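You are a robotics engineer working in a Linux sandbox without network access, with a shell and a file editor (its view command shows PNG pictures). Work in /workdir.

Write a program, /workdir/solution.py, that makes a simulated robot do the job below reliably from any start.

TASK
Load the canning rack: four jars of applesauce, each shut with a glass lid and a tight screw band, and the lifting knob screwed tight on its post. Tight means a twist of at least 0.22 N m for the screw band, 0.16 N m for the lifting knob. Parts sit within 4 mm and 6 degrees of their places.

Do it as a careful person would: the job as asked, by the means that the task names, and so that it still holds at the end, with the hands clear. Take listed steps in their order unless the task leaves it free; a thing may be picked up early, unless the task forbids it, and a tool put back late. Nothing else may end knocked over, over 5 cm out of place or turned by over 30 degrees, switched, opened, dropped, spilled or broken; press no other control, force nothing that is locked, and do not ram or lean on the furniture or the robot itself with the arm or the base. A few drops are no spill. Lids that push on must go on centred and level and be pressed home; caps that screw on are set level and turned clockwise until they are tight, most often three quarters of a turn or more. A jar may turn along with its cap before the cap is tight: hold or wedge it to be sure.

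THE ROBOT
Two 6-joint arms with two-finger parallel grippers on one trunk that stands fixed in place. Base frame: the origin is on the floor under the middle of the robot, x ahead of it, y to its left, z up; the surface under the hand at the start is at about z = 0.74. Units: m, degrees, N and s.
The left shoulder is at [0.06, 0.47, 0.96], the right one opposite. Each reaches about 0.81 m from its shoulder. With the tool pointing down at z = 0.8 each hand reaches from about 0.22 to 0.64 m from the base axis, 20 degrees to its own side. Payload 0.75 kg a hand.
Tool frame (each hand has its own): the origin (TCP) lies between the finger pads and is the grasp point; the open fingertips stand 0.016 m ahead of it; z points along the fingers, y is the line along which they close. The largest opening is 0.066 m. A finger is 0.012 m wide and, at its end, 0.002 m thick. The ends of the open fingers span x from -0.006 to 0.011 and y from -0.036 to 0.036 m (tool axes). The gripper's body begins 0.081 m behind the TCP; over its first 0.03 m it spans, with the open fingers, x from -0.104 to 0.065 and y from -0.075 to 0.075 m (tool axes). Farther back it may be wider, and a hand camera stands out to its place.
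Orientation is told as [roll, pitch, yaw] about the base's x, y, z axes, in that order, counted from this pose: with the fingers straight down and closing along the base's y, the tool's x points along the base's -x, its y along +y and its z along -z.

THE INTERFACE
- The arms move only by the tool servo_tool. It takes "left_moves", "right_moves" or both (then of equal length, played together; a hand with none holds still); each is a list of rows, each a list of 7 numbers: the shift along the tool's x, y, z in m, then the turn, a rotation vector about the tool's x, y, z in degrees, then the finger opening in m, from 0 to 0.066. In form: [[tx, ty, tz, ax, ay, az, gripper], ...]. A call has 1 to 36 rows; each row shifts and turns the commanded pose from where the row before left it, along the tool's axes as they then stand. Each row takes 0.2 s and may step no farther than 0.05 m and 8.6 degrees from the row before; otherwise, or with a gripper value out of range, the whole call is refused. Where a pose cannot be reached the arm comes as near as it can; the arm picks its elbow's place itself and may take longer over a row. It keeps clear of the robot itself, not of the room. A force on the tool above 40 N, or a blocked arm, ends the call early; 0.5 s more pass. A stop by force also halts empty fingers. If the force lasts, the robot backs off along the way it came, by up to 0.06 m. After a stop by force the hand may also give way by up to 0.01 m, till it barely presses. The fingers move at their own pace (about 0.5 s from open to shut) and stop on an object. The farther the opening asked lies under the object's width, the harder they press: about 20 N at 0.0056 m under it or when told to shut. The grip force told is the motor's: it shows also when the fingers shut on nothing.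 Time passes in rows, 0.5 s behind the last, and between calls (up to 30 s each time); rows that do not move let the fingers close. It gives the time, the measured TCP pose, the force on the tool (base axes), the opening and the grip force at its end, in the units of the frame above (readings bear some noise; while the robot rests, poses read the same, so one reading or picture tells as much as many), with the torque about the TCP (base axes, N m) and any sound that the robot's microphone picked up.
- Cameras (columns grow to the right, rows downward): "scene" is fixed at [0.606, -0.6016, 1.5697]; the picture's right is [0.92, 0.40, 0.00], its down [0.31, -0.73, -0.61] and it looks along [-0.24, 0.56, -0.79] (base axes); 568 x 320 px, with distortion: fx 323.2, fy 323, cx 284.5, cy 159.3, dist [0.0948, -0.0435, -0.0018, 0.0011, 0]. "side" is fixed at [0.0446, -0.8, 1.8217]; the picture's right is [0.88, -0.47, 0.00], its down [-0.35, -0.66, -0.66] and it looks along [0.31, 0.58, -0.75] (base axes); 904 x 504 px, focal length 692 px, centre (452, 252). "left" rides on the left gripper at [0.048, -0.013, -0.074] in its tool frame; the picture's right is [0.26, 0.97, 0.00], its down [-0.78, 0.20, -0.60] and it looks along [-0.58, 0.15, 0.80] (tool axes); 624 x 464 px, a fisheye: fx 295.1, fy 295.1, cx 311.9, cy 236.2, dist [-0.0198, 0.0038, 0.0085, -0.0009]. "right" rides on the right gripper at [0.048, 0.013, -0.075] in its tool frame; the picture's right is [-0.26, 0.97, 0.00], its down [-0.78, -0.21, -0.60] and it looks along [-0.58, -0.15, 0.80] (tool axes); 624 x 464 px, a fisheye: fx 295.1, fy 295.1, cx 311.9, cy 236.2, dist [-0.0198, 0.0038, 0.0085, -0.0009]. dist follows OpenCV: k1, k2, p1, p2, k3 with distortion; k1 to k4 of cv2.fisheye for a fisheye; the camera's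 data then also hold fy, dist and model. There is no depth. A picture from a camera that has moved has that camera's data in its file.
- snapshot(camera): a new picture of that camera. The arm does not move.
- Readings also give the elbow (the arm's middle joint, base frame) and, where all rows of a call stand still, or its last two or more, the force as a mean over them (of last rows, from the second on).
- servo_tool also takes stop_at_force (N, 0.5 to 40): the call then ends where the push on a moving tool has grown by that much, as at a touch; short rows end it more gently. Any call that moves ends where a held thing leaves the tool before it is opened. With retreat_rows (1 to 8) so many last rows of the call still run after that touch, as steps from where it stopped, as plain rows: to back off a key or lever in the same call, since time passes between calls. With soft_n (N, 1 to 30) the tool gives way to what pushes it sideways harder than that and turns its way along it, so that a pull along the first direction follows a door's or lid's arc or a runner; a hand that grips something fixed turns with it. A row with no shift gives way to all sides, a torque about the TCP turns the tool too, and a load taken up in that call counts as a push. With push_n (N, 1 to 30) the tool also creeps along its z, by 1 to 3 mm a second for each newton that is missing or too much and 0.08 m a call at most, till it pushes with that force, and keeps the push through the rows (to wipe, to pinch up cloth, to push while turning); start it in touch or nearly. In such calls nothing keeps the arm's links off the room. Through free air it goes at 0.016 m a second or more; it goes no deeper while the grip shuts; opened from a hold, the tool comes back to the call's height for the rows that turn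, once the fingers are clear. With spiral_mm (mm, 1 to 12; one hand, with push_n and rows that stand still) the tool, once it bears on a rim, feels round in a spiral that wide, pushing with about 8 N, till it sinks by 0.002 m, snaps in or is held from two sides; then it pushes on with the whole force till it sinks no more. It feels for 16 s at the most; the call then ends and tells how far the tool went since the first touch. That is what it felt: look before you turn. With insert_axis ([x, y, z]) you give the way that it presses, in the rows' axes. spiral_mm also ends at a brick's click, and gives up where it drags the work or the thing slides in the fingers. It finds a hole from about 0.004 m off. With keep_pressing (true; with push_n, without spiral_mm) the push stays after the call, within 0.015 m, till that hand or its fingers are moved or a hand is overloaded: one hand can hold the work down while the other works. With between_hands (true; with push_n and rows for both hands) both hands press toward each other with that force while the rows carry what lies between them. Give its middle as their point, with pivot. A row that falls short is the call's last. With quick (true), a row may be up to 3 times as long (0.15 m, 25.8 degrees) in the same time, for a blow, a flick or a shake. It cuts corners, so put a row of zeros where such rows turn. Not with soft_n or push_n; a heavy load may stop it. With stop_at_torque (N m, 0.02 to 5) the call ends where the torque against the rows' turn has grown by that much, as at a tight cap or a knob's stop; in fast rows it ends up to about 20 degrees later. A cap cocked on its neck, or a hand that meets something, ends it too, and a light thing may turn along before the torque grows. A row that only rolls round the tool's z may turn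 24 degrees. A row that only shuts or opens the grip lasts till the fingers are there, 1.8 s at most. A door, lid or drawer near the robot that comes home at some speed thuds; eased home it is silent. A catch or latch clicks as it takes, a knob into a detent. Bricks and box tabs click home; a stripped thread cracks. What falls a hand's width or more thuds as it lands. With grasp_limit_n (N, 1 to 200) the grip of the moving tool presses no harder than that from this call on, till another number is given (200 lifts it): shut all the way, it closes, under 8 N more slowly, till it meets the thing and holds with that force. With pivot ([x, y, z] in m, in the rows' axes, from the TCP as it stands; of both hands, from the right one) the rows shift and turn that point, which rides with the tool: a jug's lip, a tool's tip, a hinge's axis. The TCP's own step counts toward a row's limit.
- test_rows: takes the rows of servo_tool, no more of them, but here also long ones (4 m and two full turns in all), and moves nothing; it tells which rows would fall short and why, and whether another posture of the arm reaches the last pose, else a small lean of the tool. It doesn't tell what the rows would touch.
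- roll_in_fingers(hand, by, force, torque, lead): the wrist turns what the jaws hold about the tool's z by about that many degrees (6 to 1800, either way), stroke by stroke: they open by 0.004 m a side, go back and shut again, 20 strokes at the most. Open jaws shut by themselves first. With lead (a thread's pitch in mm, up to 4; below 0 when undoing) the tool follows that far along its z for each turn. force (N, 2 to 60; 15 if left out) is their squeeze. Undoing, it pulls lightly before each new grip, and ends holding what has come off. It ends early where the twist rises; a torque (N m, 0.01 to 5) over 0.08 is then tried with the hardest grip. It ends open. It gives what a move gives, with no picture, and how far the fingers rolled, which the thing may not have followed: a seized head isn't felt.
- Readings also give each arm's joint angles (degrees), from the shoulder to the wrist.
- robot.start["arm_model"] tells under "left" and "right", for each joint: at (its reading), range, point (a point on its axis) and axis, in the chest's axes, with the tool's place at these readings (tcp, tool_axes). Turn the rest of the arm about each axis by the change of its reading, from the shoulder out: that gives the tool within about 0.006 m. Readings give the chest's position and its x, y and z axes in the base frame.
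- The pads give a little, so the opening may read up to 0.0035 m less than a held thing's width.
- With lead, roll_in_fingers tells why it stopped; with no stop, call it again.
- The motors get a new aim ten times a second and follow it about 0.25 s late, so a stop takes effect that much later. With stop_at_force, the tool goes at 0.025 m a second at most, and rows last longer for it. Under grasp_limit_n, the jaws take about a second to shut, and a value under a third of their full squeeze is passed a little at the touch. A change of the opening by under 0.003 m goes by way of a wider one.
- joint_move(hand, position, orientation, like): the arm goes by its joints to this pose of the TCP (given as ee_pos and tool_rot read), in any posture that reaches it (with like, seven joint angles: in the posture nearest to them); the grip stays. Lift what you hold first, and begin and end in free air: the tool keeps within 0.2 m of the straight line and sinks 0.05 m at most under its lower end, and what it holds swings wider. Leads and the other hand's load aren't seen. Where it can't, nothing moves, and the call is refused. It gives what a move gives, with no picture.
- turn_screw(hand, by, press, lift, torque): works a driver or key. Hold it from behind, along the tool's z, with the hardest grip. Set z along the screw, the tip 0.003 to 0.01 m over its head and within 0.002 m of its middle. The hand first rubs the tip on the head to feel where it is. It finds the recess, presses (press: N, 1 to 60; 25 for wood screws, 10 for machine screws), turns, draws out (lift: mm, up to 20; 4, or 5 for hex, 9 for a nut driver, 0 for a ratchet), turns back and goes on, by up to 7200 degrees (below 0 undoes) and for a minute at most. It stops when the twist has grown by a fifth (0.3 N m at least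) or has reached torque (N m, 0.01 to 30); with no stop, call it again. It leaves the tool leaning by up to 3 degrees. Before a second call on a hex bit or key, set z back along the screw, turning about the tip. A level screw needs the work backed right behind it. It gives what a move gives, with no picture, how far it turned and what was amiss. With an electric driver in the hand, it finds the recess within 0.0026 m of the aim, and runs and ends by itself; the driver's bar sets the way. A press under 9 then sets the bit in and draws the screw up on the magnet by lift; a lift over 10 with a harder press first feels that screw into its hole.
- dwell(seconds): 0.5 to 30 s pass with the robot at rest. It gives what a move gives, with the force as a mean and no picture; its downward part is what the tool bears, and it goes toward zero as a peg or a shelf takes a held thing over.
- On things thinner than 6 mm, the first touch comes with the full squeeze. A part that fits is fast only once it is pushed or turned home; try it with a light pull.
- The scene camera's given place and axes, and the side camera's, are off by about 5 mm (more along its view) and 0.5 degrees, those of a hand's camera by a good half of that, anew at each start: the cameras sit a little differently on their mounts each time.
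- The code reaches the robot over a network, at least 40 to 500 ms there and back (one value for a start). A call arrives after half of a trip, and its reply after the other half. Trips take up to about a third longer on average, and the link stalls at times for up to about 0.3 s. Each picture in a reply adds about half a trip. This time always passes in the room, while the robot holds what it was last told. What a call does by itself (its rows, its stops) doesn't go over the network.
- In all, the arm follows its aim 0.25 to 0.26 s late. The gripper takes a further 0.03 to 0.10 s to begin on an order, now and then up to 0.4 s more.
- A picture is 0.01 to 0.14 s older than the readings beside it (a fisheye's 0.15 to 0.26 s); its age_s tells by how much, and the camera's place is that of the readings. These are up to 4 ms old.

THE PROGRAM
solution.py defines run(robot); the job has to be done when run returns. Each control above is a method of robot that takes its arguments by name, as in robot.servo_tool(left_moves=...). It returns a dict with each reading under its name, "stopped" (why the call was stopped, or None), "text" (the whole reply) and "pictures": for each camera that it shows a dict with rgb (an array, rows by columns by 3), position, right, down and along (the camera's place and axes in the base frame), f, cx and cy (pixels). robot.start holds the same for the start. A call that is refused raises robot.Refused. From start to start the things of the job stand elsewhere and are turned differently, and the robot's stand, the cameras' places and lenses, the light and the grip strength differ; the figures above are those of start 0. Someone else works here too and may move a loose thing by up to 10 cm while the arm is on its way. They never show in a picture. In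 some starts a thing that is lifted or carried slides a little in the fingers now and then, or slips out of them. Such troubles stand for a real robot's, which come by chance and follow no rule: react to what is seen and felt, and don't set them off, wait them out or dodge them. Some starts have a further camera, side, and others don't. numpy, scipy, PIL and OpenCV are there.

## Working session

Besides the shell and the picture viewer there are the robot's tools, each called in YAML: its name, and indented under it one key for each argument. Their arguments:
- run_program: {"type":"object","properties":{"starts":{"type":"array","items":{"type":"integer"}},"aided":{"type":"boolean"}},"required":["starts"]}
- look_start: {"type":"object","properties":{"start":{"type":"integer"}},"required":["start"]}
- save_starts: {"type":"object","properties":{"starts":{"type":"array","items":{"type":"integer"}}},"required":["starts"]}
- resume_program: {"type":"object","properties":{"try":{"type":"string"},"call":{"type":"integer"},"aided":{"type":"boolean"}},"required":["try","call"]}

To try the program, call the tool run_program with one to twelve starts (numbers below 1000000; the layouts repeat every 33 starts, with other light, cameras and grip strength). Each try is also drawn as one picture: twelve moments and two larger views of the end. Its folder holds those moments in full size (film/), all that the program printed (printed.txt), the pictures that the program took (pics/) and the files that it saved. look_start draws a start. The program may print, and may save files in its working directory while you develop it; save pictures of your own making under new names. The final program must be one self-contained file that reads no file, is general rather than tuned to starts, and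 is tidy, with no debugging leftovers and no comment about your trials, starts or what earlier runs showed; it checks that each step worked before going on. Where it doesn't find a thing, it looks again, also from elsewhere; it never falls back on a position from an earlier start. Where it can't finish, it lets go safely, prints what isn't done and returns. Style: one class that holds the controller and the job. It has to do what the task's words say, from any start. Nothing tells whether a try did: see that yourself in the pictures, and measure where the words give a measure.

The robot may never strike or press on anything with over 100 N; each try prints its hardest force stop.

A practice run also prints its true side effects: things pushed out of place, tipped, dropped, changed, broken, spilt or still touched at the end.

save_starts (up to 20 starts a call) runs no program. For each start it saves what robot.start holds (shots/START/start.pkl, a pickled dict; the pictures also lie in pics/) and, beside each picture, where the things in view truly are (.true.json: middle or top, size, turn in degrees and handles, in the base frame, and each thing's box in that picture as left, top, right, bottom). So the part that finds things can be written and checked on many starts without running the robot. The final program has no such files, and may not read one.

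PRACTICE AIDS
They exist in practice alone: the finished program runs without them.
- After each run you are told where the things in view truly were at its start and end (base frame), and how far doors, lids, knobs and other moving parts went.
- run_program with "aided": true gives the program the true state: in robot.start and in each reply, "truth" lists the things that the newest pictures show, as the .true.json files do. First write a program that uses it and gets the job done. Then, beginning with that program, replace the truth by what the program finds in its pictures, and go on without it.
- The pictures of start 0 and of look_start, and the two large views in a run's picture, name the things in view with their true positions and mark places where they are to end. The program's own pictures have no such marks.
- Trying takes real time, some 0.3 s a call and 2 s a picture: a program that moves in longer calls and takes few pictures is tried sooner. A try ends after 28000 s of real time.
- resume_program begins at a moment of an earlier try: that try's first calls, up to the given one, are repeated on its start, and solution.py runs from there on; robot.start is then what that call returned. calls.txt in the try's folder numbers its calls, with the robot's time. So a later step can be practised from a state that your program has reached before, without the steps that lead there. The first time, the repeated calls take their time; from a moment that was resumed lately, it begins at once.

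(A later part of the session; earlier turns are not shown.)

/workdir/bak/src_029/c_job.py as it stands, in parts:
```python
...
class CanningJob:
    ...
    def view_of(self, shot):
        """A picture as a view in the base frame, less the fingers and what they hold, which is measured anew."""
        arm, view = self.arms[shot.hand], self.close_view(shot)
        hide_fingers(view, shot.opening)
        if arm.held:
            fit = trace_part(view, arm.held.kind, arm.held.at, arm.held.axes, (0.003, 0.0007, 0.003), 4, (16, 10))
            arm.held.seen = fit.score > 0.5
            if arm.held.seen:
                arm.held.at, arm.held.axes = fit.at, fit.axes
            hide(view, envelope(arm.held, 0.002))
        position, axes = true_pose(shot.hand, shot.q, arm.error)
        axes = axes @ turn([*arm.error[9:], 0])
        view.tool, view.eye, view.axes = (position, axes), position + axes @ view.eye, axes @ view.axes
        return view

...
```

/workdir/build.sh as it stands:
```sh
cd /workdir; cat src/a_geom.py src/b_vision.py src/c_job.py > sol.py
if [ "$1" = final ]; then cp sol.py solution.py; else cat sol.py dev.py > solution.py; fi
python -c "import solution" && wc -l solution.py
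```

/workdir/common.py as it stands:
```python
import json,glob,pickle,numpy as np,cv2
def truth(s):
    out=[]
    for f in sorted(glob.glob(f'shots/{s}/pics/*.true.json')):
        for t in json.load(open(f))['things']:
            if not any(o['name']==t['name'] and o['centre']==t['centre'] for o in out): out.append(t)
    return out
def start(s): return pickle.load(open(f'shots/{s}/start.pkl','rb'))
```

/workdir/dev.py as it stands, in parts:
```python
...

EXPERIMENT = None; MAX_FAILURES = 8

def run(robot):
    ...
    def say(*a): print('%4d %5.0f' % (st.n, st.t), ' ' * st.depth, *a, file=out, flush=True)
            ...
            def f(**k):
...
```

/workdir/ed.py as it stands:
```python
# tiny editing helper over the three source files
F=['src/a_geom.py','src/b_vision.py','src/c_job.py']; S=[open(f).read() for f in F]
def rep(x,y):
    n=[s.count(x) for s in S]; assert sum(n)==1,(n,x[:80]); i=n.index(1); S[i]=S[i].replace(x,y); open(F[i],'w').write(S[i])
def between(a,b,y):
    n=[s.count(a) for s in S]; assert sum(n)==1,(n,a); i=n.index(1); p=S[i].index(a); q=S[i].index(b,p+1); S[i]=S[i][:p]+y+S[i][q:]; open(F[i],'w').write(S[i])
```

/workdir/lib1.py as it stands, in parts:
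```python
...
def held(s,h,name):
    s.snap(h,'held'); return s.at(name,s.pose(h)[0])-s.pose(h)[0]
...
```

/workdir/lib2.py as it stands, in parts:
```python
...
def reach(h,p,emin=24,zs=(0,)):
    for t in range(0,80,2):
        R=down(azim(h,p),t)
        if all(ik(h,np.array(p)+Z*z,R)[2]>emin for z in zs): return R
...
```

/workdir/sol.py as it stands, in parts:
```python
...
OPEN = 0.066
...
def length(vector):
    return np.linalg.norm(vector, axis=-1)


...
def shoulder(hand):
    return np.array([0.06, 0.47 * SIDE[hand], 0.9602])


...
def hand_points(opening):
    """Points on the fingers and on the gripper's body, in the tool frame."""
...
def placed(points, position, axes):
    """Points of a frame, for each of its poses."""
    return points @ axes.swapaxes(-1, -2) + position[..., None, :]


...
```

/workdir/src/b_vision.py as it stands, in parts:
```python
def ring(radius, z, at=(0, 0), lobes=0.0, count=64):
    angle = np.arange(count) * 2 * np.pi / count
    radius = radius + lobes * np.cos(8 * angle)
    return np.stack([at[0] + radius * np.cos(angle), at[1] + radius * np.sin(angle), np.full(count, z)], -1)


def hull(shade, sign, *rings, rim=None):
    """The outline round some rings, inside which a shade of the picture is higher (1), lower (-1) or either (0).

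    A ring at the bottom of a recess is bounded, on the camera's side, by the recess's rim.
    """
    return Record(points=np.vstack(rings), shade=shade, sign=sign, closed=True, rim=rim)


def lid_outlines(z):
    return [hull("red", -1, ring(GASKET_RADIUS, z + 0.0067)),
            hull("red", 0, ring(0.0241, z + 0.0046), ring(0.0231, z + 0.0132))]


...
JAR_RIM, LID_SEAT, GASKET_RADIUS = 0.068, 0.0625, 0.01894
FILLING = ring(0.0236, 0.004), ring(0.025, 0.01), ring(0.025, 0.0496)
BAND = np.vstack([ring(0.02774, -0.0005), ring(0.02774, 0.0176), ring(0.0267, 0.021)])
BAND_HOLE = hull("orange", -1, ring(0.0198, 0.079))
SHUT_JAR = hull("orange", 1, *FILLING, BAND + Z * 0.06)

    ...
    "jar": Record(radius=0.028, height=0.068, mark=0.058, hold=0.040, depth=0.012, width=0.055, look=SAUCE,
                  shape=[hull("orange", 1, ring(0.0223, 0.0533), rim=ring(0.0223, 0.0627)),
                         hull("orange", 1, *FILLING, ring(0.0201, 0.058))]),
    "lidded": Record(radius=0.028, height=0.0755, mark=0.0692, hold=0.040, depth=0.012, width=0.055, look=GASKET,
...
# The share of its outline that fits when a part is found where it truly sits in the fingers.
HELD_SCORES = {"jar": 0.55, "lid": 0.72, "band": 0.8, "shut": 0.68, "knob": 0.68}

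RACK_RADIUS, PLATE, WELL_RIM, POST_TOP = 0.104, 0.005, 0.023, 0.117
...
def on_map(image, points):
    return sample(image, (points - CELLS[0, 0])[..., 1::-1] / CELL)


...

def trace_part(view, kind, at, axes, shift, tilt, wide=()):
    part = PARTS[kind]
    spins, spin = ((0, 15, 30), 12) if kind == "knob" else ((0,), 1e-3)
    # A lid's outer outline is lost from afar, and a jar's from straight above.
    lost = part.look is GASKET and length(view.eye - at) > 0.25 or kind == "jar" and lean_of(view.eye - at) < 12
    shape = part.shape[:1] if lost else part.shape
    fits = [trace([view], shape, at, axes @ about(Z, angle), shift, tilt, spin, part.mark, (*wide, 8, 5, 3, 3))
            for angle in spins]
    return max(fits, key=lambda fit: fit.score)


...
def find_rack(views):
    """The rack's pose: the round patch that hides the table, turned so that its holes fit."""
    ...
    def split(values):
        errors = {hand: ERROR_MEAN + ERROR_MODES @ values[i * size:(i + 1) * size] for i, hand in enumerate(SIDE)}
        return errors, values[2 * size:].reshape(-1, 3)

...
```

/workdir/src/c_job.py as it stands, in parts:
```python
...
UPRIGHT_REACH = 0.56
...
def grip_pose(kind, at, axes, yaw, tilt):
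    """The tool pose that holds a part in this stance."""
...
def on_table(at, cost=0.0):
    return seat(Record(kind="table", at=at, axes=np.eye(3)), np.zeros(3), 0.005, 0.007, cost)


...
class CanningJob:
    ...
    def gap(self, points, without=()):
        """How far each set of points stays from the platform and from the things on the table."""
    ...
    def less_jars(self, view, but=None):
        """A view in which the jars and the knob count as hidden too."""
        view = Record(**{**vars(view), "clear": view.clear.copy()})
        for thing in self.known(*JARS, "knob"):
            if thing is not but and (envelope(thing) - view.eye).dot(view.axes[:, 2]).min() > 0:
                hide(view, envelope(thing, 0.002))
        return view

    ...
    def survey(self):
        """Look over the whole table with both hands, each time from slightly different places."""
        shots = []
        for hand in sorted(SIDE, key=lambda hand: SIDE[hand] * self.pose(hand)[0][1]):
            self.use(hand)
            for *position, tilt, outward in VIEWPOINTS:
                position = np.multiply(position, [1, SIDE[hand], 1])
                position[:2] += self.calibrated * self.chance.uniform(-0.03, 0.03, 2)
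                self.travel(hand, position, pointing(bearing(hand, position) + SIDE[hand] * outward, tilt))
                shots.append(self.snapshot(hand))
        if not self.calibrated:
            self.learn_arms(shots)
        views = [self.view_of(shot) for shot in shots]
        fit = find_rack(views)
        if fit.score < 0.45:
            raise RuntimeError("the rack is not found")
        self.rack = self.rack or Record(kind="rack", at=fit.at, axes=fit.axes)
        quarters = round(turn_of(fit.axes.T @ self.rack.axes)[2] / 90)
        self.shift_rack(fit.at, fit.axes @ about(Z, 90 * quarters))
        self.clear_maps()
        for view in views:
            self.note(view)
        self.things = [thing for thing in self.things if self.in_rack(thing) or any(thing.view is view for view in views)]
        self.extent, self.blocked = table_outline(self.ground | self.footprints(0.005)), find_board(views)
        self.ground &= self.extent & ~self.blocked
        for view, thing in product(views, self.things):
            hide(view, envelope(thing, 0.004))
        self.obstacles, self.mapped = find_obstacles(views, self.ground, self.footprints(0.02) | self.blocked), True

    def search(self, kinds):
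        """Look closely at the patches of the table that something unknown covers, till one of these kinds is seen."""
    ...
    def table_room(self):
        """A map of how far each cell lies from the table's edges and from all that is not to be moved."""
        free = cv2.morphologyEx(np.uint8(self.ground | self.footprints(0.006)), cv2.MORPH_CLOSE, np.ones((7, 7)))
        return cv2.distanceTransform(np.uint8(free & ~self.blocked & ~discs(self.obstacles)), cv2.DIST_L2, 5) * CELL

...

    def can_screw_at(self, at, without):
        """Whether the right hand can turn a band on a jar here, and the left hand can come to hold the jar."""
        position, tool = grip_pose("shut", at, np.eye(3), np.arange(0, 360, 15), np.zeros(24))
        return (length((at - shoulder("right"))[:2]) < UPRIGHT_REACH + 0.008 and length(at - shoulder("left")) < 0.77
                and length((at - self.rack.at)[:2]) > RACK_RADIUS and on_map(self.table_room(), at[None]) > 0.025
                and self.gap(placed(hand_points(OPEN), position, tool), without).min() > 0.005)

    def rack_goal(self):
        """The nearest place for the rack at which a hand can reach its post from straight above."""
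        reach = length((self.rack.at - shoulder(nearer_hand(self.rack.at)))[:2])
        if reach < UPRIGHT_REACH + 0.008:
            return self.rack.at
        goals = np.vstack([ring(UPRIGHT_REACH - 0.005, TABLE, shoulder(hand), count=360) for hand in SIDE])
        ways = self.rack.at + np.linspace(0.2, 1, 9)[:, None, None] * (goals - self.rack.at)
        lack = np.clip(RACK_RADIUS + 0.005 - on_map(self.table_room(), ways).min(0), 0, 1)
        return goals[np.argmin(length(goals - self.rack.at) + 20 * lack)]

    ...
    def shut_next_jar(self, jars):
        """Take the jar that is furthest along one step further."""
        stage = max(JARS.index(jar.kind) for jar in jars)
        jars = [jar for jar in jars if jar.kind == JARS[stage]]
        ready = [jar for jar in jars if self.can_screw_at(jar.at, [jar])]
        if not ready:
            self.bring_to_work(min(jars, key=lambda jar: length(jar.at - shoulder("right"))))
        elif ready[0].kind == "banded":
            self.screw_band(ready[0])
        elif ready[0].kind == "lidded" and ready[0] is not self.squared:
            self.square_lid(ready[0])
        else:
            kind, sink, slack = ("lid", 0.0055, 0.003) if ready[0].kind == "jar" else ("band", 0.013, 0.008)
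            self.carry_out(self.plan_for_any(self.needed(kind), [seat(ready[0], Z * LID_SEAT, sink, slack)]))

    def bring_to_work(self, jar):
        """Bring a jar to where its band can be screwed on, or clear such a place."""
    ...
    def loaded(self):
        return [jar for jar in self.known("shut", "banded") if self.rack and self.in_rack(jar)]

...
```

```bash
cd /workdir && python - <<'E'
from ed import *
rep('''        fit = find_rack(views)
        if fit.score < 0.45:''','''        fit = find_rack([self.less_jars(view) for view in views])
        if fit.score < 0.3:''')
rep('''HELD_SCORES = {"jar": 0.55, "lid": 0.72, "band": 0.8, "shut": 0.68, "knob": 0.68}
''','''HELD_SCORES = {"jar": 0.55, "lidded": 0.55, "banded": 0.68, "shut": 0.68, "lid": 0.72, "band": 0.8, "knob": 0.68}
# Held by its body, a jar with a loose cap shows its pose by other outlines than it does on the table.
HELD_SHAPES = {"lidded": [*lid_outlines(LID_SEAT), SAUCE_HULL], "banded": [hull("orange", 1, *FILLING, BAND + Z * 0.0645)]}
''')
rep('''SHUT_JAR = hull(''','''SAUCE_HULL = hull("orange", 1, *FILLING, ring(0.0201, 0.058))
SHUT_JAR = hull(''')
rep('''rim=ring(0.0223, 0.0627)),
                         hull("orange", 1, *FILLING, ring(0.0201, 0.058))]),''','''rim=ring(0.0223, 0.0627)), SAUCE_HULL]),''')
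rep('''def trace_part(view, kind, at, axes, shift, tilt, wide=()):''','''def trace_part(view, kind, at, axes, shift, tilt, wide=(), shape=None):''')
rep('''    shape = part.shape[:1] if lost else part.shape
''','''    shape = shape or (part.shape[:1] if lost else part.shape)
''')
rep('''(0.003, 0.0007, 0.003), 4, (16, 10))''','''(0.003, 0.0007, 0.003), 4, (16, 10), HELD_SHAPES.get(held.kind))''')
E
grep -n "UPRIGHT_REACH" src/c_job.py; grep -h -B3 "square_lid\|screw_band" runs/03[134]*/ev.txt | grep "seen" | python -c "
import sys,re,numpy as np
R=[]
for l in sys.stdin:
    x,y,z=map(float,re.search(r'\[([^\]]*)\]',l).group(1).split()); R.append(np.hypot(x-.06,y+.47))
print(np.histogram(R,np.arange(.44,.59,.005)))"; grep -h "carry_out PLAN [a-z]* jar.*->table" -A12 runs/03[134]*/ev.txt | grep "PLAN [a-z]* jar.*->table\|seen jar" | python -c "
import sys,re,numpy as np
L=list(sys.stdin); D=[]
for i,l in enumerate(L[:-2]):
    if 'PLAN' in l and 'seen' in L[i+1] and 'seen' in L[i+2]:
        g=np.array(re.search(r'table \[([^\]]*)\]',l).group(1).split(),float); a=np.array(re.search(r'\[([^\]]*)\]',L[i+2]).group(1).split(),float); D.append((a-g)[:2]*1000)
D=np.array(D); print(len(D),D.mean(0),D.std(0),abs(D).max(0))"; sed -n '/^ 536 /,/^ 558 /p' runs/034_start134/ev.txt | cut -c1-160
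```

```text
16:UPRIGHT_REACH = 0.56
635:        costs = costs + 10 * length(cells - thing.at) + 100 * np.clip(reach - UPRIGHT_REACH, 0, 1)
661:        return (length((at - shoulder("right"))[:2]) < UPRIGHT_REACH + 0.008 and length(at - shoulder("left")) < 0.77
668:        if reach < UPRIGHT_REACH + 0.008:
670:        goals = np.vstack([ring(UPRIGHT_REACH - 0.005, TABLE, shoulder(hand), count=360) for hand in SIDE])
807:        in_work = (length((cells - shoulder("right"))[:, :2]) < UPRIGHT_REACH + 0.07) & (cells[:, 1] > -0.2)
966:            order = [i for i in np.argsort(costs) if reach[i] < UPRIGHT_REACH and costs[i] < 19][:30]
1037:            self.set_aside(in_work[0], lambda cells: length((cells - shoulder("right"))[:, :2]) < UPRIGHT_REACH + 0.05)
(array([ 0,  2,  1,  2,  2,  0,  3,  1,  2,  1,  5,  4,  6,  0,  0,  2,  7,
        8, 22,  8, 12,  4,  2,  6,  5,  0,  0,  0,  0]), array([0.44 , 0.445, 0.45 , 0.455, 0.46 , 0.465, 0.47 , 0.475, 0.48 ,
       0.485, 0.49 , 0.495, 0.5  , 0.505, 0.51 , 0.515, 0.52 , 0.525,
       0.53 , 0.535, 0.54 , 0.545, 0.55 , 0.555, 0.56 , 0.565, 0.57 ,
       0.575, 0.58 , 0.585]))
78 [ 1.51282051 -1.8974359 ] [2.06772258 2.12186265] [8. 7.]
 536  1394   seen shut[0.47  0.02  0.745] err[-2.7 -0.4  0. ] tilt0 lid[ 0  0 35]/0 band[ 0  0 34]/0
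 536  1394  carry_out PLAN left jar[0.529 0.159 0.74 ]->table [ 0.363 -0.     0.74 ] t0 y-10/10 c13.7
 539  1401   seen jar[0.529 0.16  0.74 ] err[-0.5 -1.1  0.3] tilt0 
 541  1409   settle l [ 0.1 -0.7 -0.5]
 547  1427   down l [ 0.5 -0.7  2.3] F [-7.7, 5.4, -0.2]
 548  1428   grip l 0.0551 32.5
 550  1434   inhand jar 0.80 [ 5.8  0.2 45.8] lean5.7 err[-2.4  0.4  1.1] tilt6
 552  1441   settle l [-0.7  0.5  2.8]
 554  1447   lower l [ 2.2 -2.2  5.3] F [-7.8, 11.2, -1.0]
 558  1454   seen jar[ 0.37  -0.001  0.74 ] err[-0.7 -1.1  0.3] tilt0 
```

```bash
cd /workdir && python - <<'E'
from ed import *
between('    def can_screw_at(','    def rack_goal(','''    def can_screw_at(self, at, without, spare=0.0):
        """Whether the right hand can turn a band on a jar here and the left hand can hold the jar, with some to spare."""
        position, tool = grip_pose("shut", at, np.eye(3), np.arange(0, 360, 15), np.zeros(24))
        return (length((at - shoulder("right"))[:2]) < UPRIGHT_REACH + 0.014 - spare
                and length(at - shoulder("left")) < 0.78 - spare
                and length((at - self.rack.at)[:2]) > RACK_RADIUS and on_map(self.table_room(), at[None]) > 0.025
                and self.gap(placed(hand_points(OPEN), position, tool), without).min() > 0.002 + spare / 3)

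''')
rep('''ready = [jar for jar in jars if self.can_screw_at(jar.at, [jar])]''','''ready = [jar for jar in jars if self.can_screw_at(jar.at, [jar], 0.01 * (jar.kind == "jar"))]''')
rep('''if reach[i] < UPRIGHT_REACH and costs[i] < 19][:30]
            goals = [on_table(cells[i], costs[i]) for i in order if self.can_screw_at(cells[i], [jar, *movable])]''','''if reach[i] < UPRIGHT_REACH - 0.004 and costs[i] < 19][:30]
            goals = [on_table(cells[i], costs[i]) for i in order if self.can_screw_at(cells[i], [jar, *movable], 0.016)]''')
s=open('dev.py').read()
s=s.replace('''EXPERIMENT = None;''','''def capped(job, say):
    kind = ['lidded', 'banded'][int(job.reading['left_ee_pos'][0] * 1e4) % 2]; f = job.shut_next_jar; done = []
    def g(jars):
        for jar in jars:
            if jar.kind == kind and not done: done.append(1); say('FORCED MOVE'); return job.bring_to_work(jar)
        f(jars)
    job.shut_next_jar = g
    job.run()


EXPERIMENT = capped;''')
open('dev.py','w').write(s)
E
sh build.sh; time python osim.py 2>&1 | tail -40 | cut -c1-200
```

```text
1874 solution.py
0 23 leaf0.092 1s shut>RL40 shut>RR40 DRAG0.13 knob>TR0 h 7
1 22 leaf0.042 2s knob>TL0 DRAG0.11 h 9
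2 22 leaf0.083 3s DRAG0.09 h 9
3 22 leaf0.073 2s DRAG0.04 h 7
4 23 leaf0.041 4s shut>RR40 jar>TL40 knob>TR0 DRAG0.09 h 9
5 22 leaf0.064 3s DRAG0.02 h 12
6 23 leaf0.062 2s knob>TL0 DRAG0.09 h 9
7 24 leaf0.085 2s shut>RR50 jar>TL40 lidR60BOLD shut>TR0 DRAG0.16 knob>TR40 h 7
8 22 leaf0.102 1s jar>TL40 shut>RL45 DRAG0.04 h 9
9 22 leaf0.063 2s lidR45 knob>TL0 DRAG0.09 h 9
10 23 leaf0.080 2s band>TR0 bandR10BOLD!-6 DRAG0.05 h 7
11 22 leaf0.087 2s DRAG0.05 h 7
12 23 leaf0.086 3s shut>RR40 DRAG0.08 knob>TR0 h 7
13 22 leaf0.084 2s DRAG0.03 h 9
14 23 leaf0.075 2s shut>RR40 DRAG0.08 knob>TL15 h 7
15 23 leaf0.029 2s lidR45 lidR60BOLD bandR40 knob>TL0 DRAG0.04 h 9
16 22 leaf0.078 1s DRAG0.07 h 9
17 23 leaf0.082 3s DRAG0.05 knob>TL0 h 8
18 22 leaf0.045 2s DRAG0.04 h 9
19 22 leaf0.072 2s lidR40 DRAG0.04 h 9
20 22 leaf0.071 2s bandR40 DRAG0.03 h 7
21 22 leaf0.101 2s shut>RR40 shut>RL40 lidR45 DRAG0.13 h 8
22 22 leaf0.077 3s DRAG0.05 h 9
23 22 leaf0.089 2s shut>RL40 DRAG0.08 h 9
24 23 leaf0.063 2s DRAG0.04 knob>TL0 h 9
25 22 leaf0.048 1s DRAG0.10 h 8
26 23 leaf0.083 1s shut>RR40 DRAG0.11 knob>TR0 h 7
27 21 leaf0.085 1s  h 9
28 22 leaf0.087 1s DRAG0.07 h 12
29 23 leaf0.100 2s DRAG0.08 knob>TL0 h 9
30 18 leaf0.045 2s FAIL no hand can take a band to its place h 7
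31 22 leaf0.069 1s DRAG0.05 h 9
32 23 leaf0.082 1s shut>RL45 shut>RR50 bandR50BOLD knob>TL0 DRAG0.15 h 8
real	0m41.927s
user	1m18.626s
sys	0m0.193s
```

run_program:
  starts: [135,138,143,145,154,156,159,161,163,162,134,150]
  aided: true

```text
start 135: the program ran to its end; ended at 2007 s after 800 calls; force stops 0; side effects: none; picture: runs/035_start135/film.png
truly, at the start (base frame, m): canning rack middle [0.484, 0.056, 0.798], turned -97.0 degrees; preserving jar middle [0.429, 0.323, 0.774], turned 13.0 degrees; glass lid middle [0.296, -0.083, 0.751], turned 150.0 degrees; preserving jar middle [0.325, 0.277, 0.774], turned 32.0 degrees; glass lid middle [0.32, 0.024, 0.746], turned -4.0 degrees; preserving jar middle [0.531, 0.227, 0.774], turned -173.0 degrees; glass lid middle [0.705, -0.237, 0.746], turned 96.0 degrees; preserving jar middle [0.545, 0.327, 0.774], turned 140.0 degrees; glass lid middle [0.575, -0.117, 0.754], turned 90.0 degrees; screw band middle [0.336, -0.201, 0.75], turned 78.0 degrees; screw band middle [0.315, -0.322, 0.75], turned 105.0 degrees; screw band middle [0.431, -0.253, 0.75], turned 177.0 degrees; screw band middle [0.582, -0.228, 0.75], turned 147.0 degrees; lifting knob middle [0.44, 0.222, 0.757], turned -128.0 degrees; motor unit middle [0.508, -0.33, 0.8], turned -90.0 degrees; gear head middle [0.398, -0.335, 0.766], turned -90.0 degrees
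truly, at the end (base frame, m): canning rack middle [0.458, 0.086, 0.798], turned -103.0 degrees; preserving jar middle [0.402, 0.05, 0.779], turned 8.0 degrees; glass lid middle [0.513, 0.121, 0.814], turned -154.0 degrees; preserving jar middle [0.493, 0.03, 0.779], turned -4.0 degrees; glass lid middle [0.493, 0.03, 0.814], turned 14.0 degrees; preserving jar middle [0.514, 0.122, 0.779], turned -168.0 degrees; glass lid middle [0.422, 0.142, 0.814], turned 134.0 degrees; preserving jar middle [0.423, 0.142, 0.779], turned 106.0 degrees; glass lid middle [0.402, 0.049, 0.814], turned 159.0 degrees; screw band middle [0.493, 0.03, 0.813], turned 6.0 degrees; screw band middle [0.423, 0.142, 0.813], turned 38.0 degrees; screw band middle [0.402, 0.05, 0.813], turned 42.0 degrees; screw band middle [0.514, 0.122, 0.813], turned -143.0 degrees; lifting knob middle [0.458, 0.086, 0.862], turned -95.0 degrees; mashing paddle middle [0.355, -0.418, 0.757], turned 110.0 degrees; gear head middle [0.398, -0.335, 0.766], turned -90.0 degrees
END [] calls 800 troubles 0

start 138: the program ran to its end; ended at 2188 s after 885 calls; force stops 0; side effects: none; picture: runs/035_start138/film.png
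truly, at the start (base frame, m): canning rack middle [0.523, 0.019, 0.798], turned -92.0 degrees; preserving jar middle [0.33, 0.23, 0.774], turned -49.0 degrees; glass lid middle [0.367, 0.01, 0.746], turned 127.0 degrees; preserving jar middle [0.473, 0.182, 0.774], turned -85.0 degrees; glass lid middle [0.42, -0.2, 0.754], turned -25.0 degrees; preserving jar middle [0.557, 0.179, 0.774], turned -103.0 degrees; glass lid middle [0.344, -0.069, 0.746], turned 101.0 degrees; preserving jar middle [0.644, 0.211, 0.774], turned 30.0 degrees; glass lid middle [0.569, -0.192, 0.754], turned -3.0 degrees; screw band middle [0.376, -0.293, 0.75], turned -72.0 degrees; screw band middle [0.638, -0.311, 0.75], turned -164.0 degrees; screw band middle [0.463, -0.287, 0.75], turned -168.0 degrees; screw band middle [0.552, -0.303, 0.75], turned 2.0 degrees; lifting knob middle [0.34, 0.131, 0.757], turned 71.0 degrees; gear head middle [0.448, -0.385, 0.766], turned -90.0 degrees; motor unit middle [0.558, -0.38, 0.8], turned -90.0 degrees
truly, at the end (base frame, m): canning rack middle [0.462, 0.084, 0.798], turned -94.0 degrees; preserving jar middle [0.505, 0.034, 0.779], turned -94.0 degrees; glass lid middle [0.413, 0.042, 0.814], turned 129.0 degrees; preserving jar middle [0.513, 0.126, 0.779], turned -121.0 degrees; glass lid middle [0.505, 0.034, 0.814], turned -24.0 degrees; preserving jar middle [0.412, 0.041, 0.779], turned -127.0 degrees; glass lid middle [0.419, 0.134, 0.814], turned 88.0 degrees; preserving jar middle [0.419, 0.134, 0.779], turned 7.0 degrees; glass lid middle [0.513, 0.126, 0.814], turned -18.0 degrees; screw band middle [0.505, 0.034, 0.813], turned -142.0 degrees; screw band middle [0.412, 0.041, 0.813], turned 143.0 degrees; screw band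 middle [0.513, 0.126, 0.813], turned 83.0 degrees; screw band middle [0.419, 0.134, 0.813], turned 86.0 degrees; lifting knob middle [0.462, 0.084, 0.862], turned 71.0 degrees; mashing paddle middle [0.405, -0.468, 0.757], turned 110.0 degrees; gear head middle [0.448, -0.385, 0.766], turned -90.0 degrees
END [] calls 885 troubles 1

start 143: the program ran to its end; ended at 1980 s after 791 calls; force stops 0; side effects: none; picture: runs/035_start143/film.png
truly, at the start (base frame, m): canning rack middle [0.501, 0.059, 0.798], turned -77.0 degrees; preserving jar middle [0.444, 0.242, 0.774], turned -176.0 degrees; glass lid middle [0.301, -0.109, 0.752], turned 0.0 degrees; preserving jar middle [0.441, 0.327, 0.774], turned 157.0 degrees; glass lid middle [0.577, -0.219, 0.746], turned 66.0 degrees; preserving jar middle [0.317, 0.239, 0.774], turned -56.0 degrees; glass lid middle [0.32, -0.3, 0.746], turned -81.0 degrees; preserving jar middle [0.59, 0.26, 0.774], turned 6.0 degrees; glass lid middle [0.374, -0.116, 0.754], turned 53.0 degrees; screw band middle [0.32, -0.201, 0.75], turned 80.0 degrees; screw band middle [0.294, 0.095, 0.75], turned 94.0 degrees; screw band middle [0.469, -0.209, 0.75], turned 19.0 degrees; screw band middle [0.683, -0.259, 0.75], turned -17.0 degrees; lifting knob middle [0.519, 0.228, 0.757], turned -13.0 degrees; lid board middle [0.458, -0.117, 0.744], turned 90.0 degrees; gear head middle [0.398, -0.335, 0.766], turned -90.0 degrees
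truly, at the end (base frame, m): canning rack middle [0.468, 0.092, 0.798], turned -82.0 degrees; preserving jar middle [0.427, 0.039, 0.779], turned 161.0 degrees; glass lid middle [0.428, 0.039, 0.814], turned 29.0 degrees; preserving jar middle [0.508, 0.145, 0.779], turned 93.0 degrees; glass lid middle [0.414, 0.131, 0.814], turned 118.0 degrees; preserving jar middle [0.522, 0.052, 0.779], turned -34.0 degrees; glass lid middle [0.508, 0.146, 0.814], turned -41.0 degrees; preserving jar middle [0.414, 0.132, 0.779], turned -41.0 degrees; glass lid middle [0.522, 0.053, 0.814], turned 122.0 degrees; screw band middle [0.427, 0.039, 0.813], turned 1.0 degrees; screw band middle [0.522, 0.052, 0.813], turned 56.0 degrees; screw band middle [0.508, 0.145, 0.813], turned -49.0 degrees; screw band middle [0.414, 0.132, 0.813], turned -113.0 degrees; lifting knob middle [0.468, 0.092, 0.862], turned -71.0 degrees; mashing paddle middle [0.355, -0.418, 0.757], turned 110.0 degrees; gear head middle [0.398, -0.335, 0.766], turned -90.0 degrees
END [] calls 791 troubles 0

start 145: the program ran to its end; ended at 2037 s after 880 calls; force stops 0; side effects: none; picture: runs/035_start145/film.png
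truly, at the start (base frame, m): canning rack middle [0.451, -0.038, 0.798], turned -90.0 degrees; preserving jar middle [0.373, 0.125, 0.774], turned 121.0 degrees; glass lid middle [0.297, -0.118, 0.746], turned -88.0 degrees; preserving jar middle [0.341, 0.215, 0.774], turned -175.0 degrees; glass lid middle [0.31, -0.248, 0.754], turned 8.0 degrees; preserving jar middle [0.511, 0.125, 0.774], turned -167.0 degrees; glass lid middle [0.687, -0.297, 0.746], turned -142.0 degrees; preserving jar middle [0.517, 0.221, 0.774], turned -39.0 degrees; glass lid middle [0.524, -0.24, 0.754], turned -28.0 degrees; screw band middle [0.319, -0.358, 0.75], turned -82.0 degrees; screw band middle [0.401, -0.341, 0.75], turned -2.0 degrees; screw band middle [0.485, -0.343, 0.75], turned 0.0 degrees; screw band middle [0.593, -0.325, 0.75], turned 85.0 degrees; lifting knob middle [0.288, 0.05, 0.757], turned 157.0 degrees; motor unit middle [0.508, -0.43, 0.8], turned -90.0 degrees; gear head middle [0.398, -0.435, 0.766], turned -90.0 degrees
truly, at the end (base frame, m): canning rack middle [0.43, -0.054, 0.798], turned -96.0 degrees; preserving jar middle [0.482, -0.012, 0.779], turned 81.0 degrees; glass lid middle [0.473, -0.105, 0.814], turned -10.0 degrees; preserving jar middle [0.389, -0.002, 0.779], turned 172.0 degrees; glass lid middle [0.482, -0.012, 0.814], turned 8.0 degrees; preserving jar middle [0.473, -0.105, 0.779], turned 122.0 degrees; glass lid middle [0.379, -0.096, 0.814], turned -126.0 degrees; preserving jar middle [0.38, -0.095, 0.779], turned -87.0 degrees; glass lid middle [0.39, -0.002, 0.814], turned 8.0 degrees; screw band middle [0.389, -0.002, 0.813], turned -131.0 degrees; screw band middle [0.473, -0.105, 0.813], turned 10.0 degrees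; screw band middle [0.38, -0.095, 0.813], turned 124.0 degrees; screw band middle [0.482, -0.012, 0.813], turned 22.0 degrees; lifting knob middle [0.43, -0.054, 0.862], turned 138.0 degrees; gear head middle [0.398, -0.435, 0.766], turned -90.0 degrees; mashing paddle middle [0.355, -0.518, 0.757], turned 110.0 degrees
END [] calls 880 troubles 0

start 154: the program ran to its end; ended at 2249 s after 993 calls; force stops 0; side effects: none; picture: runs/035_start154/film.png
truly, at the start (base frame, m): canning rack middle [0.501, -0.053, 0.798], turned -85.0 degrees; preserving jar middle [0.467, 0.13, 0.774], turned -148.0 degrees; glass lid middle [0.29, -0.168, 0.746], turned -128.0 degrees; preserving jar middle [0.294, 0.099, 0.774], turned 167.0 degrees; glass lid middle [0.303, -0.065, 0.746], turned 27.0 degrees; preserving jar middle [0.578, 0.132, 0.774], turned -179.0 degrees; glass lid middle [0.44, -0.255, 0.754], turned 164.0 degrees; preserving jar middle [0.354, 0.185, 0.774], turned -168.0 degrees; glass lid middle [0.605, -0.23, 0.754], turned 169.0 degrees; screw band middle [0.318, -0.344, 0.75], turned 149.0 degrees; screw band middle [0.413, -0.351, 0.75], turned -54.0 degrees; screw band middle [0.724, -0.328, 0.75], turned 35.0 degrees; screw band middle [0.566, -0.353, 0.75], turned 91.0 degrees; lifting knob middle [0.29, 0.013, 0.757], turned 115.0 degrees; gear head middle [0.398, -0.435, 0.766], turned -90.0 degrees; motor unit middle [0.508, -0.43, 0.8], turned -90.0 degrees
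truly, at the end (base frame, m): canning rack middle [0.418, 0.048, 0.798], turned -96.0 degrees; preserving jar middle [0.376, 0.099, 0.779], turned 168.0 degrees; glass lid middle [0.376, 0.099, 0.814], turned -128.0 degrees; preserving jar middle [0.47, 0.088, 0.779], turned 159.0 degrees; glass lid middle [0.471, 0.088, 0.814], turned 28.0 degrees; preserving jar middle [0.366, 0.007, 0.779], turned 128.0 degrees; glass lid middle [0.46, -0.002, 0.814], turned -167.0 degrees; preserving jar middle [0.46, -0.004, 0.779], turned -161.0 degrees; glass lid middle [0.366, 0.007, 0.814], turned 179.0 degrees; screw band middle [0.47, 0.088, 0.813], turned 142.0 degrees; screw band middle [0.376, 0.099, 0.813], turned 172.0 degrees; screw band middle [0.366, 0.007, 0.813], turned -55.0 degrees; screw band middle [0.46, -0.004, 0.813], turned 25.0 degrees; lifting knob middle [0.418, 0.048, 0.862], turned 19.0 degrees; gear head middle [0.398, -0.435, 0.766], turned -90.0 degrees; mashing paddle middle [0.355, -0.518, 0.757], turned 110.0 degrees
END [] calls 993 troubles 5

start 156: the program ran to its end; ended at 2111 s after 855 calls; force stops 0; side effects: none; picture: runs/035_start156/film.png
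truly, at the start (base frame, m): canning rack middle [0.467, -0.043, 0.798], turned -90.0 degrees; preserving jar middle [0.443, 0.117, 0.774], turned 70.0 degrees; glass lid middle [0.409, -0.277, 0.746], turned 178.0 degrees; preserving jar middle [0.322, 0.193, 0.774], turned -169.0 degrees; glass lid middle [0.308, -0.011, 0.746], turned -175.0 degrees; preserving jar middle [0.583, 0.116, 0.774], turned -112.0 degrees; glass lid middle [0.297, -0.114, 0.746], turned 130.0 degrees; preserving jar middle [0.469, 0.216, 0.774], turned -118.0 degrees; glass lid middle [0.589, -0.439, 0.746], turned 98.0 degrees; screw band middle [0.31, -0.362, 0.75], turned 52.0 degrees; screw band middle [0.41, -0.36, 0.75], turned -48.0 degrees; screw band middle [0.522, -0.309, 0.75], turned -48.0 degrees; screw band middle [0.727, -0.322, 0.75], turned 70.0 degrees; lifting knob middle [0.292, 0.085, 0.757], turned -121.0 degrees; motor unit middle [0.508, -0.43, 0.8], turned -90.0 degrees; gear head middle [0.398, -0.435, 0.766], turned -90.0 degrees
truly, at the end (base frame, m): canning rack middle [0.449, -0.072, 0.798], turned -97.0 degrees; preserving jar middle [0.502, -0.031, 0.779], turned 98.0 degrees; glass lid middle [0.409, -0.019, 0.814], turned -139.0 degrees; preserving jar middle [0.49, -0.124, 0.779], turned 169.0 degrees; glass lid middle [0.501, -0.031, 0.814], turned -110.0 degrees; preserving jar middle [0.408, -0.02, 0.779], turned -99.0 degrees; glass lid middle [0.49, -0.123, 0.814], turned 122.0 degrees; preserving jar middle [0.398, -0.113, 0.779], turned -164.0 degrees; glass lid middle [0.398, -0.112, 0.814], turned 96.0 degrees; screw band middle [0.49, -0.124, 0.813], turned -2.0 degrees; screw band middle [0.408, -0.02, 0.813], turned -77.0 degrees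; screw band middle [0.502, -0.031, 0.813], turned -49.0 degrees; screw band middle [0.398, -0.113, 0.813], turned 0.0 degrees; lifting knob middle [0.449, -0.072, 0.862], turned -155.0 degrees; gear head middle [0.398, -0.435, 0.766], turned -90.0 degrees; mashing paddle middle [0.355, -0.518, 0.757], turned 110.0 degrees
END [] calls 855 troubles 0

start 159: the program ran to its end; ended at 2354 s after 860 calls; force stops 0; side effects: none; picture: runs/035_start159/film.png
truly, at the start (base frame, m): canning rack middle [0.498, 0.116, 0.798], turned -91.0 degrees; preserving jar middle [0.457, 0.274, 0.774], turned 108.0 degrees; glass lid middle [0.396, -0.154, 0.746], turned -106.0 degrees; preserving jar middle [0.321, 0.336, 0.774], turned 108.0 degrees; glass lid middle [0.299, 0.029, 0.746], turned 55.0 degrees; preserving jar middle [0.428, 0.365, 0.774], turned 24.0 degrees; glass lid middle [0.657, -0.254, 0.746], turned -9.0 degrees; preserving jar middle [0.574, 0.313, 0.774], turned 171.0 degrees; glass lid middle [0.39, -0.072, 0.754], turned 22.0 degrees; screw band middle [0.3, -0.209, 0.75], turned 83.0 degrees; screw band middle [0.296, 0.144, 0.75], turned 72.0 degrees; screw band middle [0.48, -0.17, 0.75], turned 95.0 degrees; screw band middle [0.616, -0.182, 0.75], turned 90.0 degrees; lifting knob middle [0.313, 0.227, 0.757], turned -158.0 degrees; gear head middle [0.398, -0.285, 0.766], turned -90.0 degrees; motor unit middle [0.508, -0.28, 0.8], turned -90.0 degrees
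truly, at the end (base frame, m): canning rack middle [0.5, 0.117, 0.798], turned -117.0 degrees; preserving jar middle [0.52, 0.054, 0.779], turned 81.0 degrees; glass lid middle [0.562, 0.137, 0.814], turned -129.0 degrees; preserving jar middle [0.563, 0.138, 0.779], turned 70.0 degrees; glass lid middle [0.438, 0.096, 0.814], turned -1.0 degrees; preserving jar middle [0.437, 0.096, 0.779], turned -93.0 degrees; glass lid middle [0.479, 0.18, 0.814], turned 53.0 degrees; preserving jar middle [0.479, 0.179, 0.779], turned 143.0 degrees; glass lid middle [0.52, 0.054, 0.814], turned 41.0 degrees; screw band middle [0.563, 0.138, 0.813], turned -62.0 degrees; screw band middle [0.479, 0.179, 0.813], turned -19.0 degrees; screw band middle [0.52, 0.054, 0.813], turned 8.0 degrees; screw band middle [0.437, 0.096, 0.813], turned 59.0 degrees; lifting knob middle [0.5, 0.117, 0.862], turned 157.0 degrees; drive rod middle [0.323, -0.575, 0.787], turned 90.0 degrees; mashing paddle middle [0.355, -0.368, 0.757], turned 110.0 degrees
END [] calls 860 troubles 1

start 161: the program ran to its end; ended at 2232 s after 856 calls; force stops 0; side effects: none; picture: runs/035_start161/film.png
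truly, at the start (base frame, m): canning rack middle [0.511, -0.029, 0.798], turned -81.0 degrees; preserving jar middle [0.598, 0.196, 0.774], turned 125.0 degrees; glass lid middle [0.287, -0.213, 0.754], turned 91.0 degrees; preserving jar middle [0.292, 0.216, 0.774], turned -79.0 degrees; glass lid middle [0.393, -0.299, 0.746], turned -91.0 degrees; preserving jar middle [0.387, 0.193, 0.774], turned -61.0 degrees; glass lid middle [0.667, -0.329, 0.746], turned 88.0 degrees; preserving jar middle [0.486, 0.19, 0.774], turned 107.0 degrees; glass lid middle [0.544, -0.235, 0.754], turned 5.0 degrees; screw band middle [0.287, -0.3, 0.75], turned 98.0 degrees; screw band middle [0.496, -0.354, 0.75], turned 94.0 degrees; screw band middle [0.32, -0.418, 0.75], turned -118.0 degrees; screw band middle [0.584, -0.377, 0.75], turned -160.0 degrees; lifting knob middle [0.316, 0.097, 0.757], turned -172.0 degrees; lid board middle [0.404, -0.21, 0.744], turned 91.0 degrees; gear head middle [0.398, -0.435, 0.766], turned -90.0 degrees
truly, at the end (base frame, m): canning rack middle [0.438, -0.061, 0.798], turned -84.0 degrees; preserving jar middle [0.397, -0.112, 0.779], turned 80.0 degrees; glass lid middle [0.491, -0.101, 0.814], turned 140.0 degrees; preserving jar middle [0.48, -0.009, 0.779], turned -62.0 degrees; glass lid middle [0.386, -0.019, 0.814], turned -30.0 degrees; preserving jar middle [0.491, -0.102, 0.779], turned -52.0 degrees; glass lid middle [0.397, -0.113, 0.814], turned 131.0 degrees; preserving jar middle [0.386, -0.019, 0.779], turned 89.0 degrees; glass lid middle [0.479, -0.009, 0.814], turned 77.0 degrees; screw band middle [0.48, -0.009, 0.813], turned 59.0 degrees; screw band middle [0.397, -0.112, 0.813], turned 77.0 degrees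; screw band middle [0.491, -0.102, 0.813], turned -98.0 degrees; screw band middle [0.386, -0.019, 0.813], turned -161.0 degrees; lifting knob middle [0.438, -0.061, 0.862], turned 161.0 degrees; gear head middle [0.398, -0.435, 0.766], turned -90.0 degrees; mashing paddle middle [0.356, -0.518, 0.757], turned 110.0 degrees
END [] calls 856 troubles 0

start 163: the program ran to its end; ended at 3088 s after 1142 calls; force stops 0; side effects: none; picture: runs/035_start163/film.png
truly, at the start (base frame, m): canning rack middle [0.485, 0.042, 0.798], turned -88.0 degrees; preserving jar middle [0.479, 0.233, 0.774], turned 93.0 degrees; glass lid middle [0.327, 0.027, 0.746], turned -161.0 degrees; preserving jar middle [0.351, 0.27, 0.774], turned -90.0 degrees; glass lid middle [0.311, -0.134, 0.754], turned 84.0 degrees; preserving jar middle [0.597, 0.232, 0.774], turned 57.0 degrees; glass lid middle [0.497, -0.117, 0.754], turned 90.0 degrees; preserving jar middle [0.325, 0.123, 0.774], turned -163.0 degrees; glass lid middle [0.6, -0.159, 0.752], turned 31.0 degrees; screw band middle [0.304, -0.291, 0.75], turned 157.0 degrees; screw band middle [0.323, -0.204, 0.75], turned -178.0 degrees; screw band middle [0.488, -0.227, 0.75], turned 83.0 degrees; screw band middle [0.627, -0.27, 0.75], turned -132.0 degrees; lifting knob middle [0.28, 0.234, 0.757], turned -111.0 degrees; gear head middle [0.398, -0.335, 0.766], turned -90.0 degrees; lid board middle [0.458, -0.117, 0.744], turned 90.0 degrees
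truly, at the end (base frame, m): canning rack middle [0.487, 0.043, 0.798], turned -88.0 degrees; preserving jar middle [0.442, -0.006, 0.779], turned 92.0 degrees; glass lid middle [0.532, 0.092, 0.814], turned -168.0 degrees; preserving jar middle [0.536, -0.003, 0.779], turned -72.0 degrees; glass lid middle [0.536, -0.002, 0.814], turned 114.0 degrees; preserving jar middle [0.531, 0.091, 0.779], turned -6.0 degrees; glass lid middle [0.398, -0.01, 0.773], turned 101.0 degrees; preserving jar middle [0.364, -0.018, 0.77], turned 112.0 degrees; glass lid middle [0.443, -0.006, 0.814], turned 36.0 degrees; screw band middle [0.531, 0.091, 0.813], turned 35.0 degrees; screw band middle [0.397, -0.01, 0.773], turned 108.0 degrees; screw band middle [0.536, -0.003, 0.813], turned 9.0 degrees; screw band middle [0.442, -0.006, 0.813], turned -157.0 degrees; lifting knob middle [0.28, 0.234, 0.757], turned -111.0 degrees; mashing paddle middle [0.355, -0.418, 0.757], turned 110.0 degrees; gear head middle [0.398, -0.335, 0.766], turned -90.0 degrees
Not done: 1 jars are not shut and loaded; the knob is not tight (no jar is in sight)
END ['1 jars are not shut and loaded', 'the knob is not tight'] calls 1142 troubles 9

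start 162: the program ran to its end; ended at 1777 s after 787 calls; force stops 0; side effects: none; picture: runs/035_start162/film.png
truly, at the start (base frame, m): canning rack middle [0.469, -0.047, 0.798], turned -91.0 degrees; preserving jar middle [0.422, 0.118, 0.774], turned 97.0 degrees; glass lid middle [0.35, -0.223, 0.754], turned 87.0 degrees; preserving jar middle [0.307, 0.147, 0.774], turned -145.0 degrees; glass lid middle [0.415, -0.209, 0.754], turned 89.0 degrees; preserving jar middle [0.595, 0.131, 0.774], turned -140.0 degrees; glass lid middle [0.493, -0.21, 0.754], turned 89.0 degrees; preserving jar middle [0.445, 0.215, 0.774], turned -113.0 degrees; glass lid middle [0.598, -0.211, 0.754], turned 90.0 degrees; screw band middle [0.319, -0.338, 0.75], turned -16.0 degrees; screw band middle [0.408, -0.326, 0.75], turned 104.0 degrees; screw band middle [0.49, -0.32, 0.75], turned 85.0 degrees; screw band middle [0.721, -0.243, 0.75], turned -166.0 degrees; lifting knob middle [0.281, -0.122, 0.757], turned -40.0 degrees; lid board middle [0.454, -0.21, 0.744], turned 89.0 degrees; gear head middle [0.398, -0.435, 0.766], turned -90.0 degrees
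truly, at the end (base frame, m): canning rack middle [0.441, -0.07, 0.798], turned -94.0 degrees; preserving jar middle [0.398, -0.02, 0.779], turned 93.0 degrees; glass lid middle [0.484, -0.119, 0.814], turned 126.0 degrees; preserving jar middle [0.491, -0.026, 0.779], turned -178.0 degrees; glass lid middle [0.398, -0.019, 0.814], turned 133.0 degrees; preserving jar middle [0.391, -0.114, 0.779], turned 167.0 degrees; glass lid middle [0.491, -0.026, 0.814], turned 101.0 degrees; preserving jar middle [0.484, -0.119, 0.779], turned -133.0 degrees; glass lid middle [0.391, -0.114, 0.814], turned 97.0 degrees; screw band middle [0.398, -0.02, 0.813], turned -61.0 degrees; screw band middle [0.491, -0.026, 0.813], turned 113.0 degrees; screw band middle [0.484, -0.119, 0.813], turned 18.0 degrees; screw band middle [0.391, -0.114, 0.813], turned 80.0 degrees; lifting knob middle [0.441, -0.07, 0.862], turned -69.0 degrees; gear head middle [0.398, -0.435, 0.766], turned -90.0 degrees; mashing paddle middle [0.356, -0.518, 0.757], turned 110.0 degrees
END [] calls 787 troubles 0

start 134: the program ran to its end; ended at 2057 s after 855 calls; force stops 0; side effects: none; picture: runs/035_start134/film.png
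truly, at the start (base frame, m): canning rack middle [0.523, -0.024, 0.798], turned -86.0 degrees; preserving jar middle [0.436, 0.146, 0.774], turned 70.0 degrees; glass lid middle [0.323, -0.235, 0.754], turned 134.0 degrees; preserving jar middle [0.345, 0.229, 0.774], turned 63.0 degrees; glass lid middle [0.441, -0.243, 0.754], turned -91.0 degrees; preserving jar middle [0.346, 0.084, 0.774], turned -63.0 degrees; glass lid middle [0.503, -0.223, 0.754], turned 90.0 degrees; preserving jar middle [0.53, 0.161, 0.774], turned -168.0 degrees; glass lid middle [0.605, -0.27, 0.751], turned 84.0 degrees; screw band middle [0.304, -0.096, 0.75], turned 155.0 degrees; screw band middle [0.431, -0.338, 0.75], turned 151.0 degrees; screw band middle [0.303, -0.346, 0.75], turned 153.0 degrees; screw band middle [0.698, -0.291, 0.75], turned -24.0 degrees; lifting knob middle [0.298, -0.011, 0.757], turned 109.0 degrees; lid board middle [0.464, -0.223, 0.744], turned 90.0 degrees; gear head middle [0.398, -0.435, 0.766], turned -90.0 degrees
truly, at the end (base frame, m): canning rack middle [0.453, -0.079, 0.798], turned -97.0 degrees; preserving jar middle [0.495, -0.131, 0.779], turned 71.0 degrees; glass lid middle [0.412, -0.026, 0.814], turned 154.0 degrees; preserving jar middle [0.411, -0.027, 0.779], turned 64.0 degrees; glass lid middle [0.494, -0.131, 0.814], turned -40.0 degrees; preserving jar middle [0.506, -0.039, 0.779], turned -50.0 degrees; glass lid middle [0.506, -0.039, 0.814], turned 135.0 degrees; preserving jar middle [0.402, -0.121, 0.779], turned 134.0 degrees; glass lid middle [0.402, -0.12, 0.814], turned 56.0 degrees; screw band middle [0.506, -0.039, 0.813], turned 43.0 degrees; screw band middle [0.411, -0.027, 0.813], turned 21.0 degrees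; screw band middle [0.495, -0.131, 0.813], turned 111.0 degrees; screw band middle [0.402, -0.121, 0.813], turned -153.0 degrees; lifting knob middle [0.453, -0.079, 0.862], turned 88.0 degrees; gear head middle [0.398, -0.435, 0.766], turned -90.0 degrees; mashing paddle middle [0.355, -0.518, 0.757], turned 110.0 degrees
END [] calls 855 troubles 0

start 150: the program ran to its end; ended at 2154 s after 822 calls; force stops 0; side effects: none; picture: runs/035_start150/film.png
truly, at the start (base frame, m): canning rack middle [0.471, -0.042, 0.798], turned -91.0 degrees; preserving jar middle [0.362, 0.12, 0.774], turned 103.0 degrees; glass lid middle [0.311, -0.129, 0.746], turned -112.0 degrees; preserving jar middle [0.325, 0.218, 0.774], turned 24.0 degrees; glass lid middle [0.311, -0.386, 0.746], turned 103.0 degrees; preserving jar middle [0.472, 0.118, 0.774], turned -116.0 degrees; glass lid middle [0.497, -0.217, 0.754], turned 90.0 degrees; preserving jar middle [0.473, 0.206, 0.774], turned 5.0 degrees; glass lid middle [0.595, -0.212, 0.754], turned -116.0 degrees; screw band middle [0.296, -0.303, 0.75], turned -18.0 degrees; screw band middle [0.398, -0.323, 0.75], turned 173.0 degrees; screw band middle [0.56, -0.301, 0.75], turned 77.0 degrees; screw band middle [0.675, -0.311, 0.75], turned -76.0 degrees; lifting knob middle [0.294, -0.009, 0.757], turned 62.0 degrees; motor unit middle [0.508, -0.43, 0.8], turned -90.0 degrees; gear head middle [0.398, -0.435, 0.766], turned -90.0 degrees
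truly, at the end (base frame, m): canning rack middle [0.441, -0.071, 0.798], turned -96.0 degrees; preserving jar middle [0.493, -0.029, 0.779], turned 82.0 degrees; glass lid middle [0.483, -0.123, 0.814], turned -122.0 degrees; preserving jar middle [0.484, -0.123, 0.779], turned 3.0 degrees; glass lid middle [0.401, -0.019, 0.814], turned 160.0 degrees; preserving jar middle [0.401, -0.019, 0.779], turned -131.0 degrees; glass lid middle [0.494, -0.03, 0.814], turned 120.0 degrees; preserving jar middle [0.389, -0.113, 0.779], turned -47.0 degrees; glass lid middle [0.389, -0.114, 0.814], turned -93.0 degrees; screw band middle [0.401, -0.019, 0.813], turned -87.0 degrees; screw band middle [0.484, -0.123, 0.813], turned -168.0 degrees; screw band middle [0.493, -0.029, 0.813], turned -4.0 degrees; screw band middle [0.389, -0.113, 0.813], turned -87.0 degrees; lifting knob middle [0.441, -0.071, 0.862], turned 40.0 degrees; gear head middle [0.398, -0.435, 0.766], turned -90.0 degrees; mashing paddle middle [0.355, -0.518, 0.757], turned 110.0 degrees
END [] calls 822 troubles 0
```

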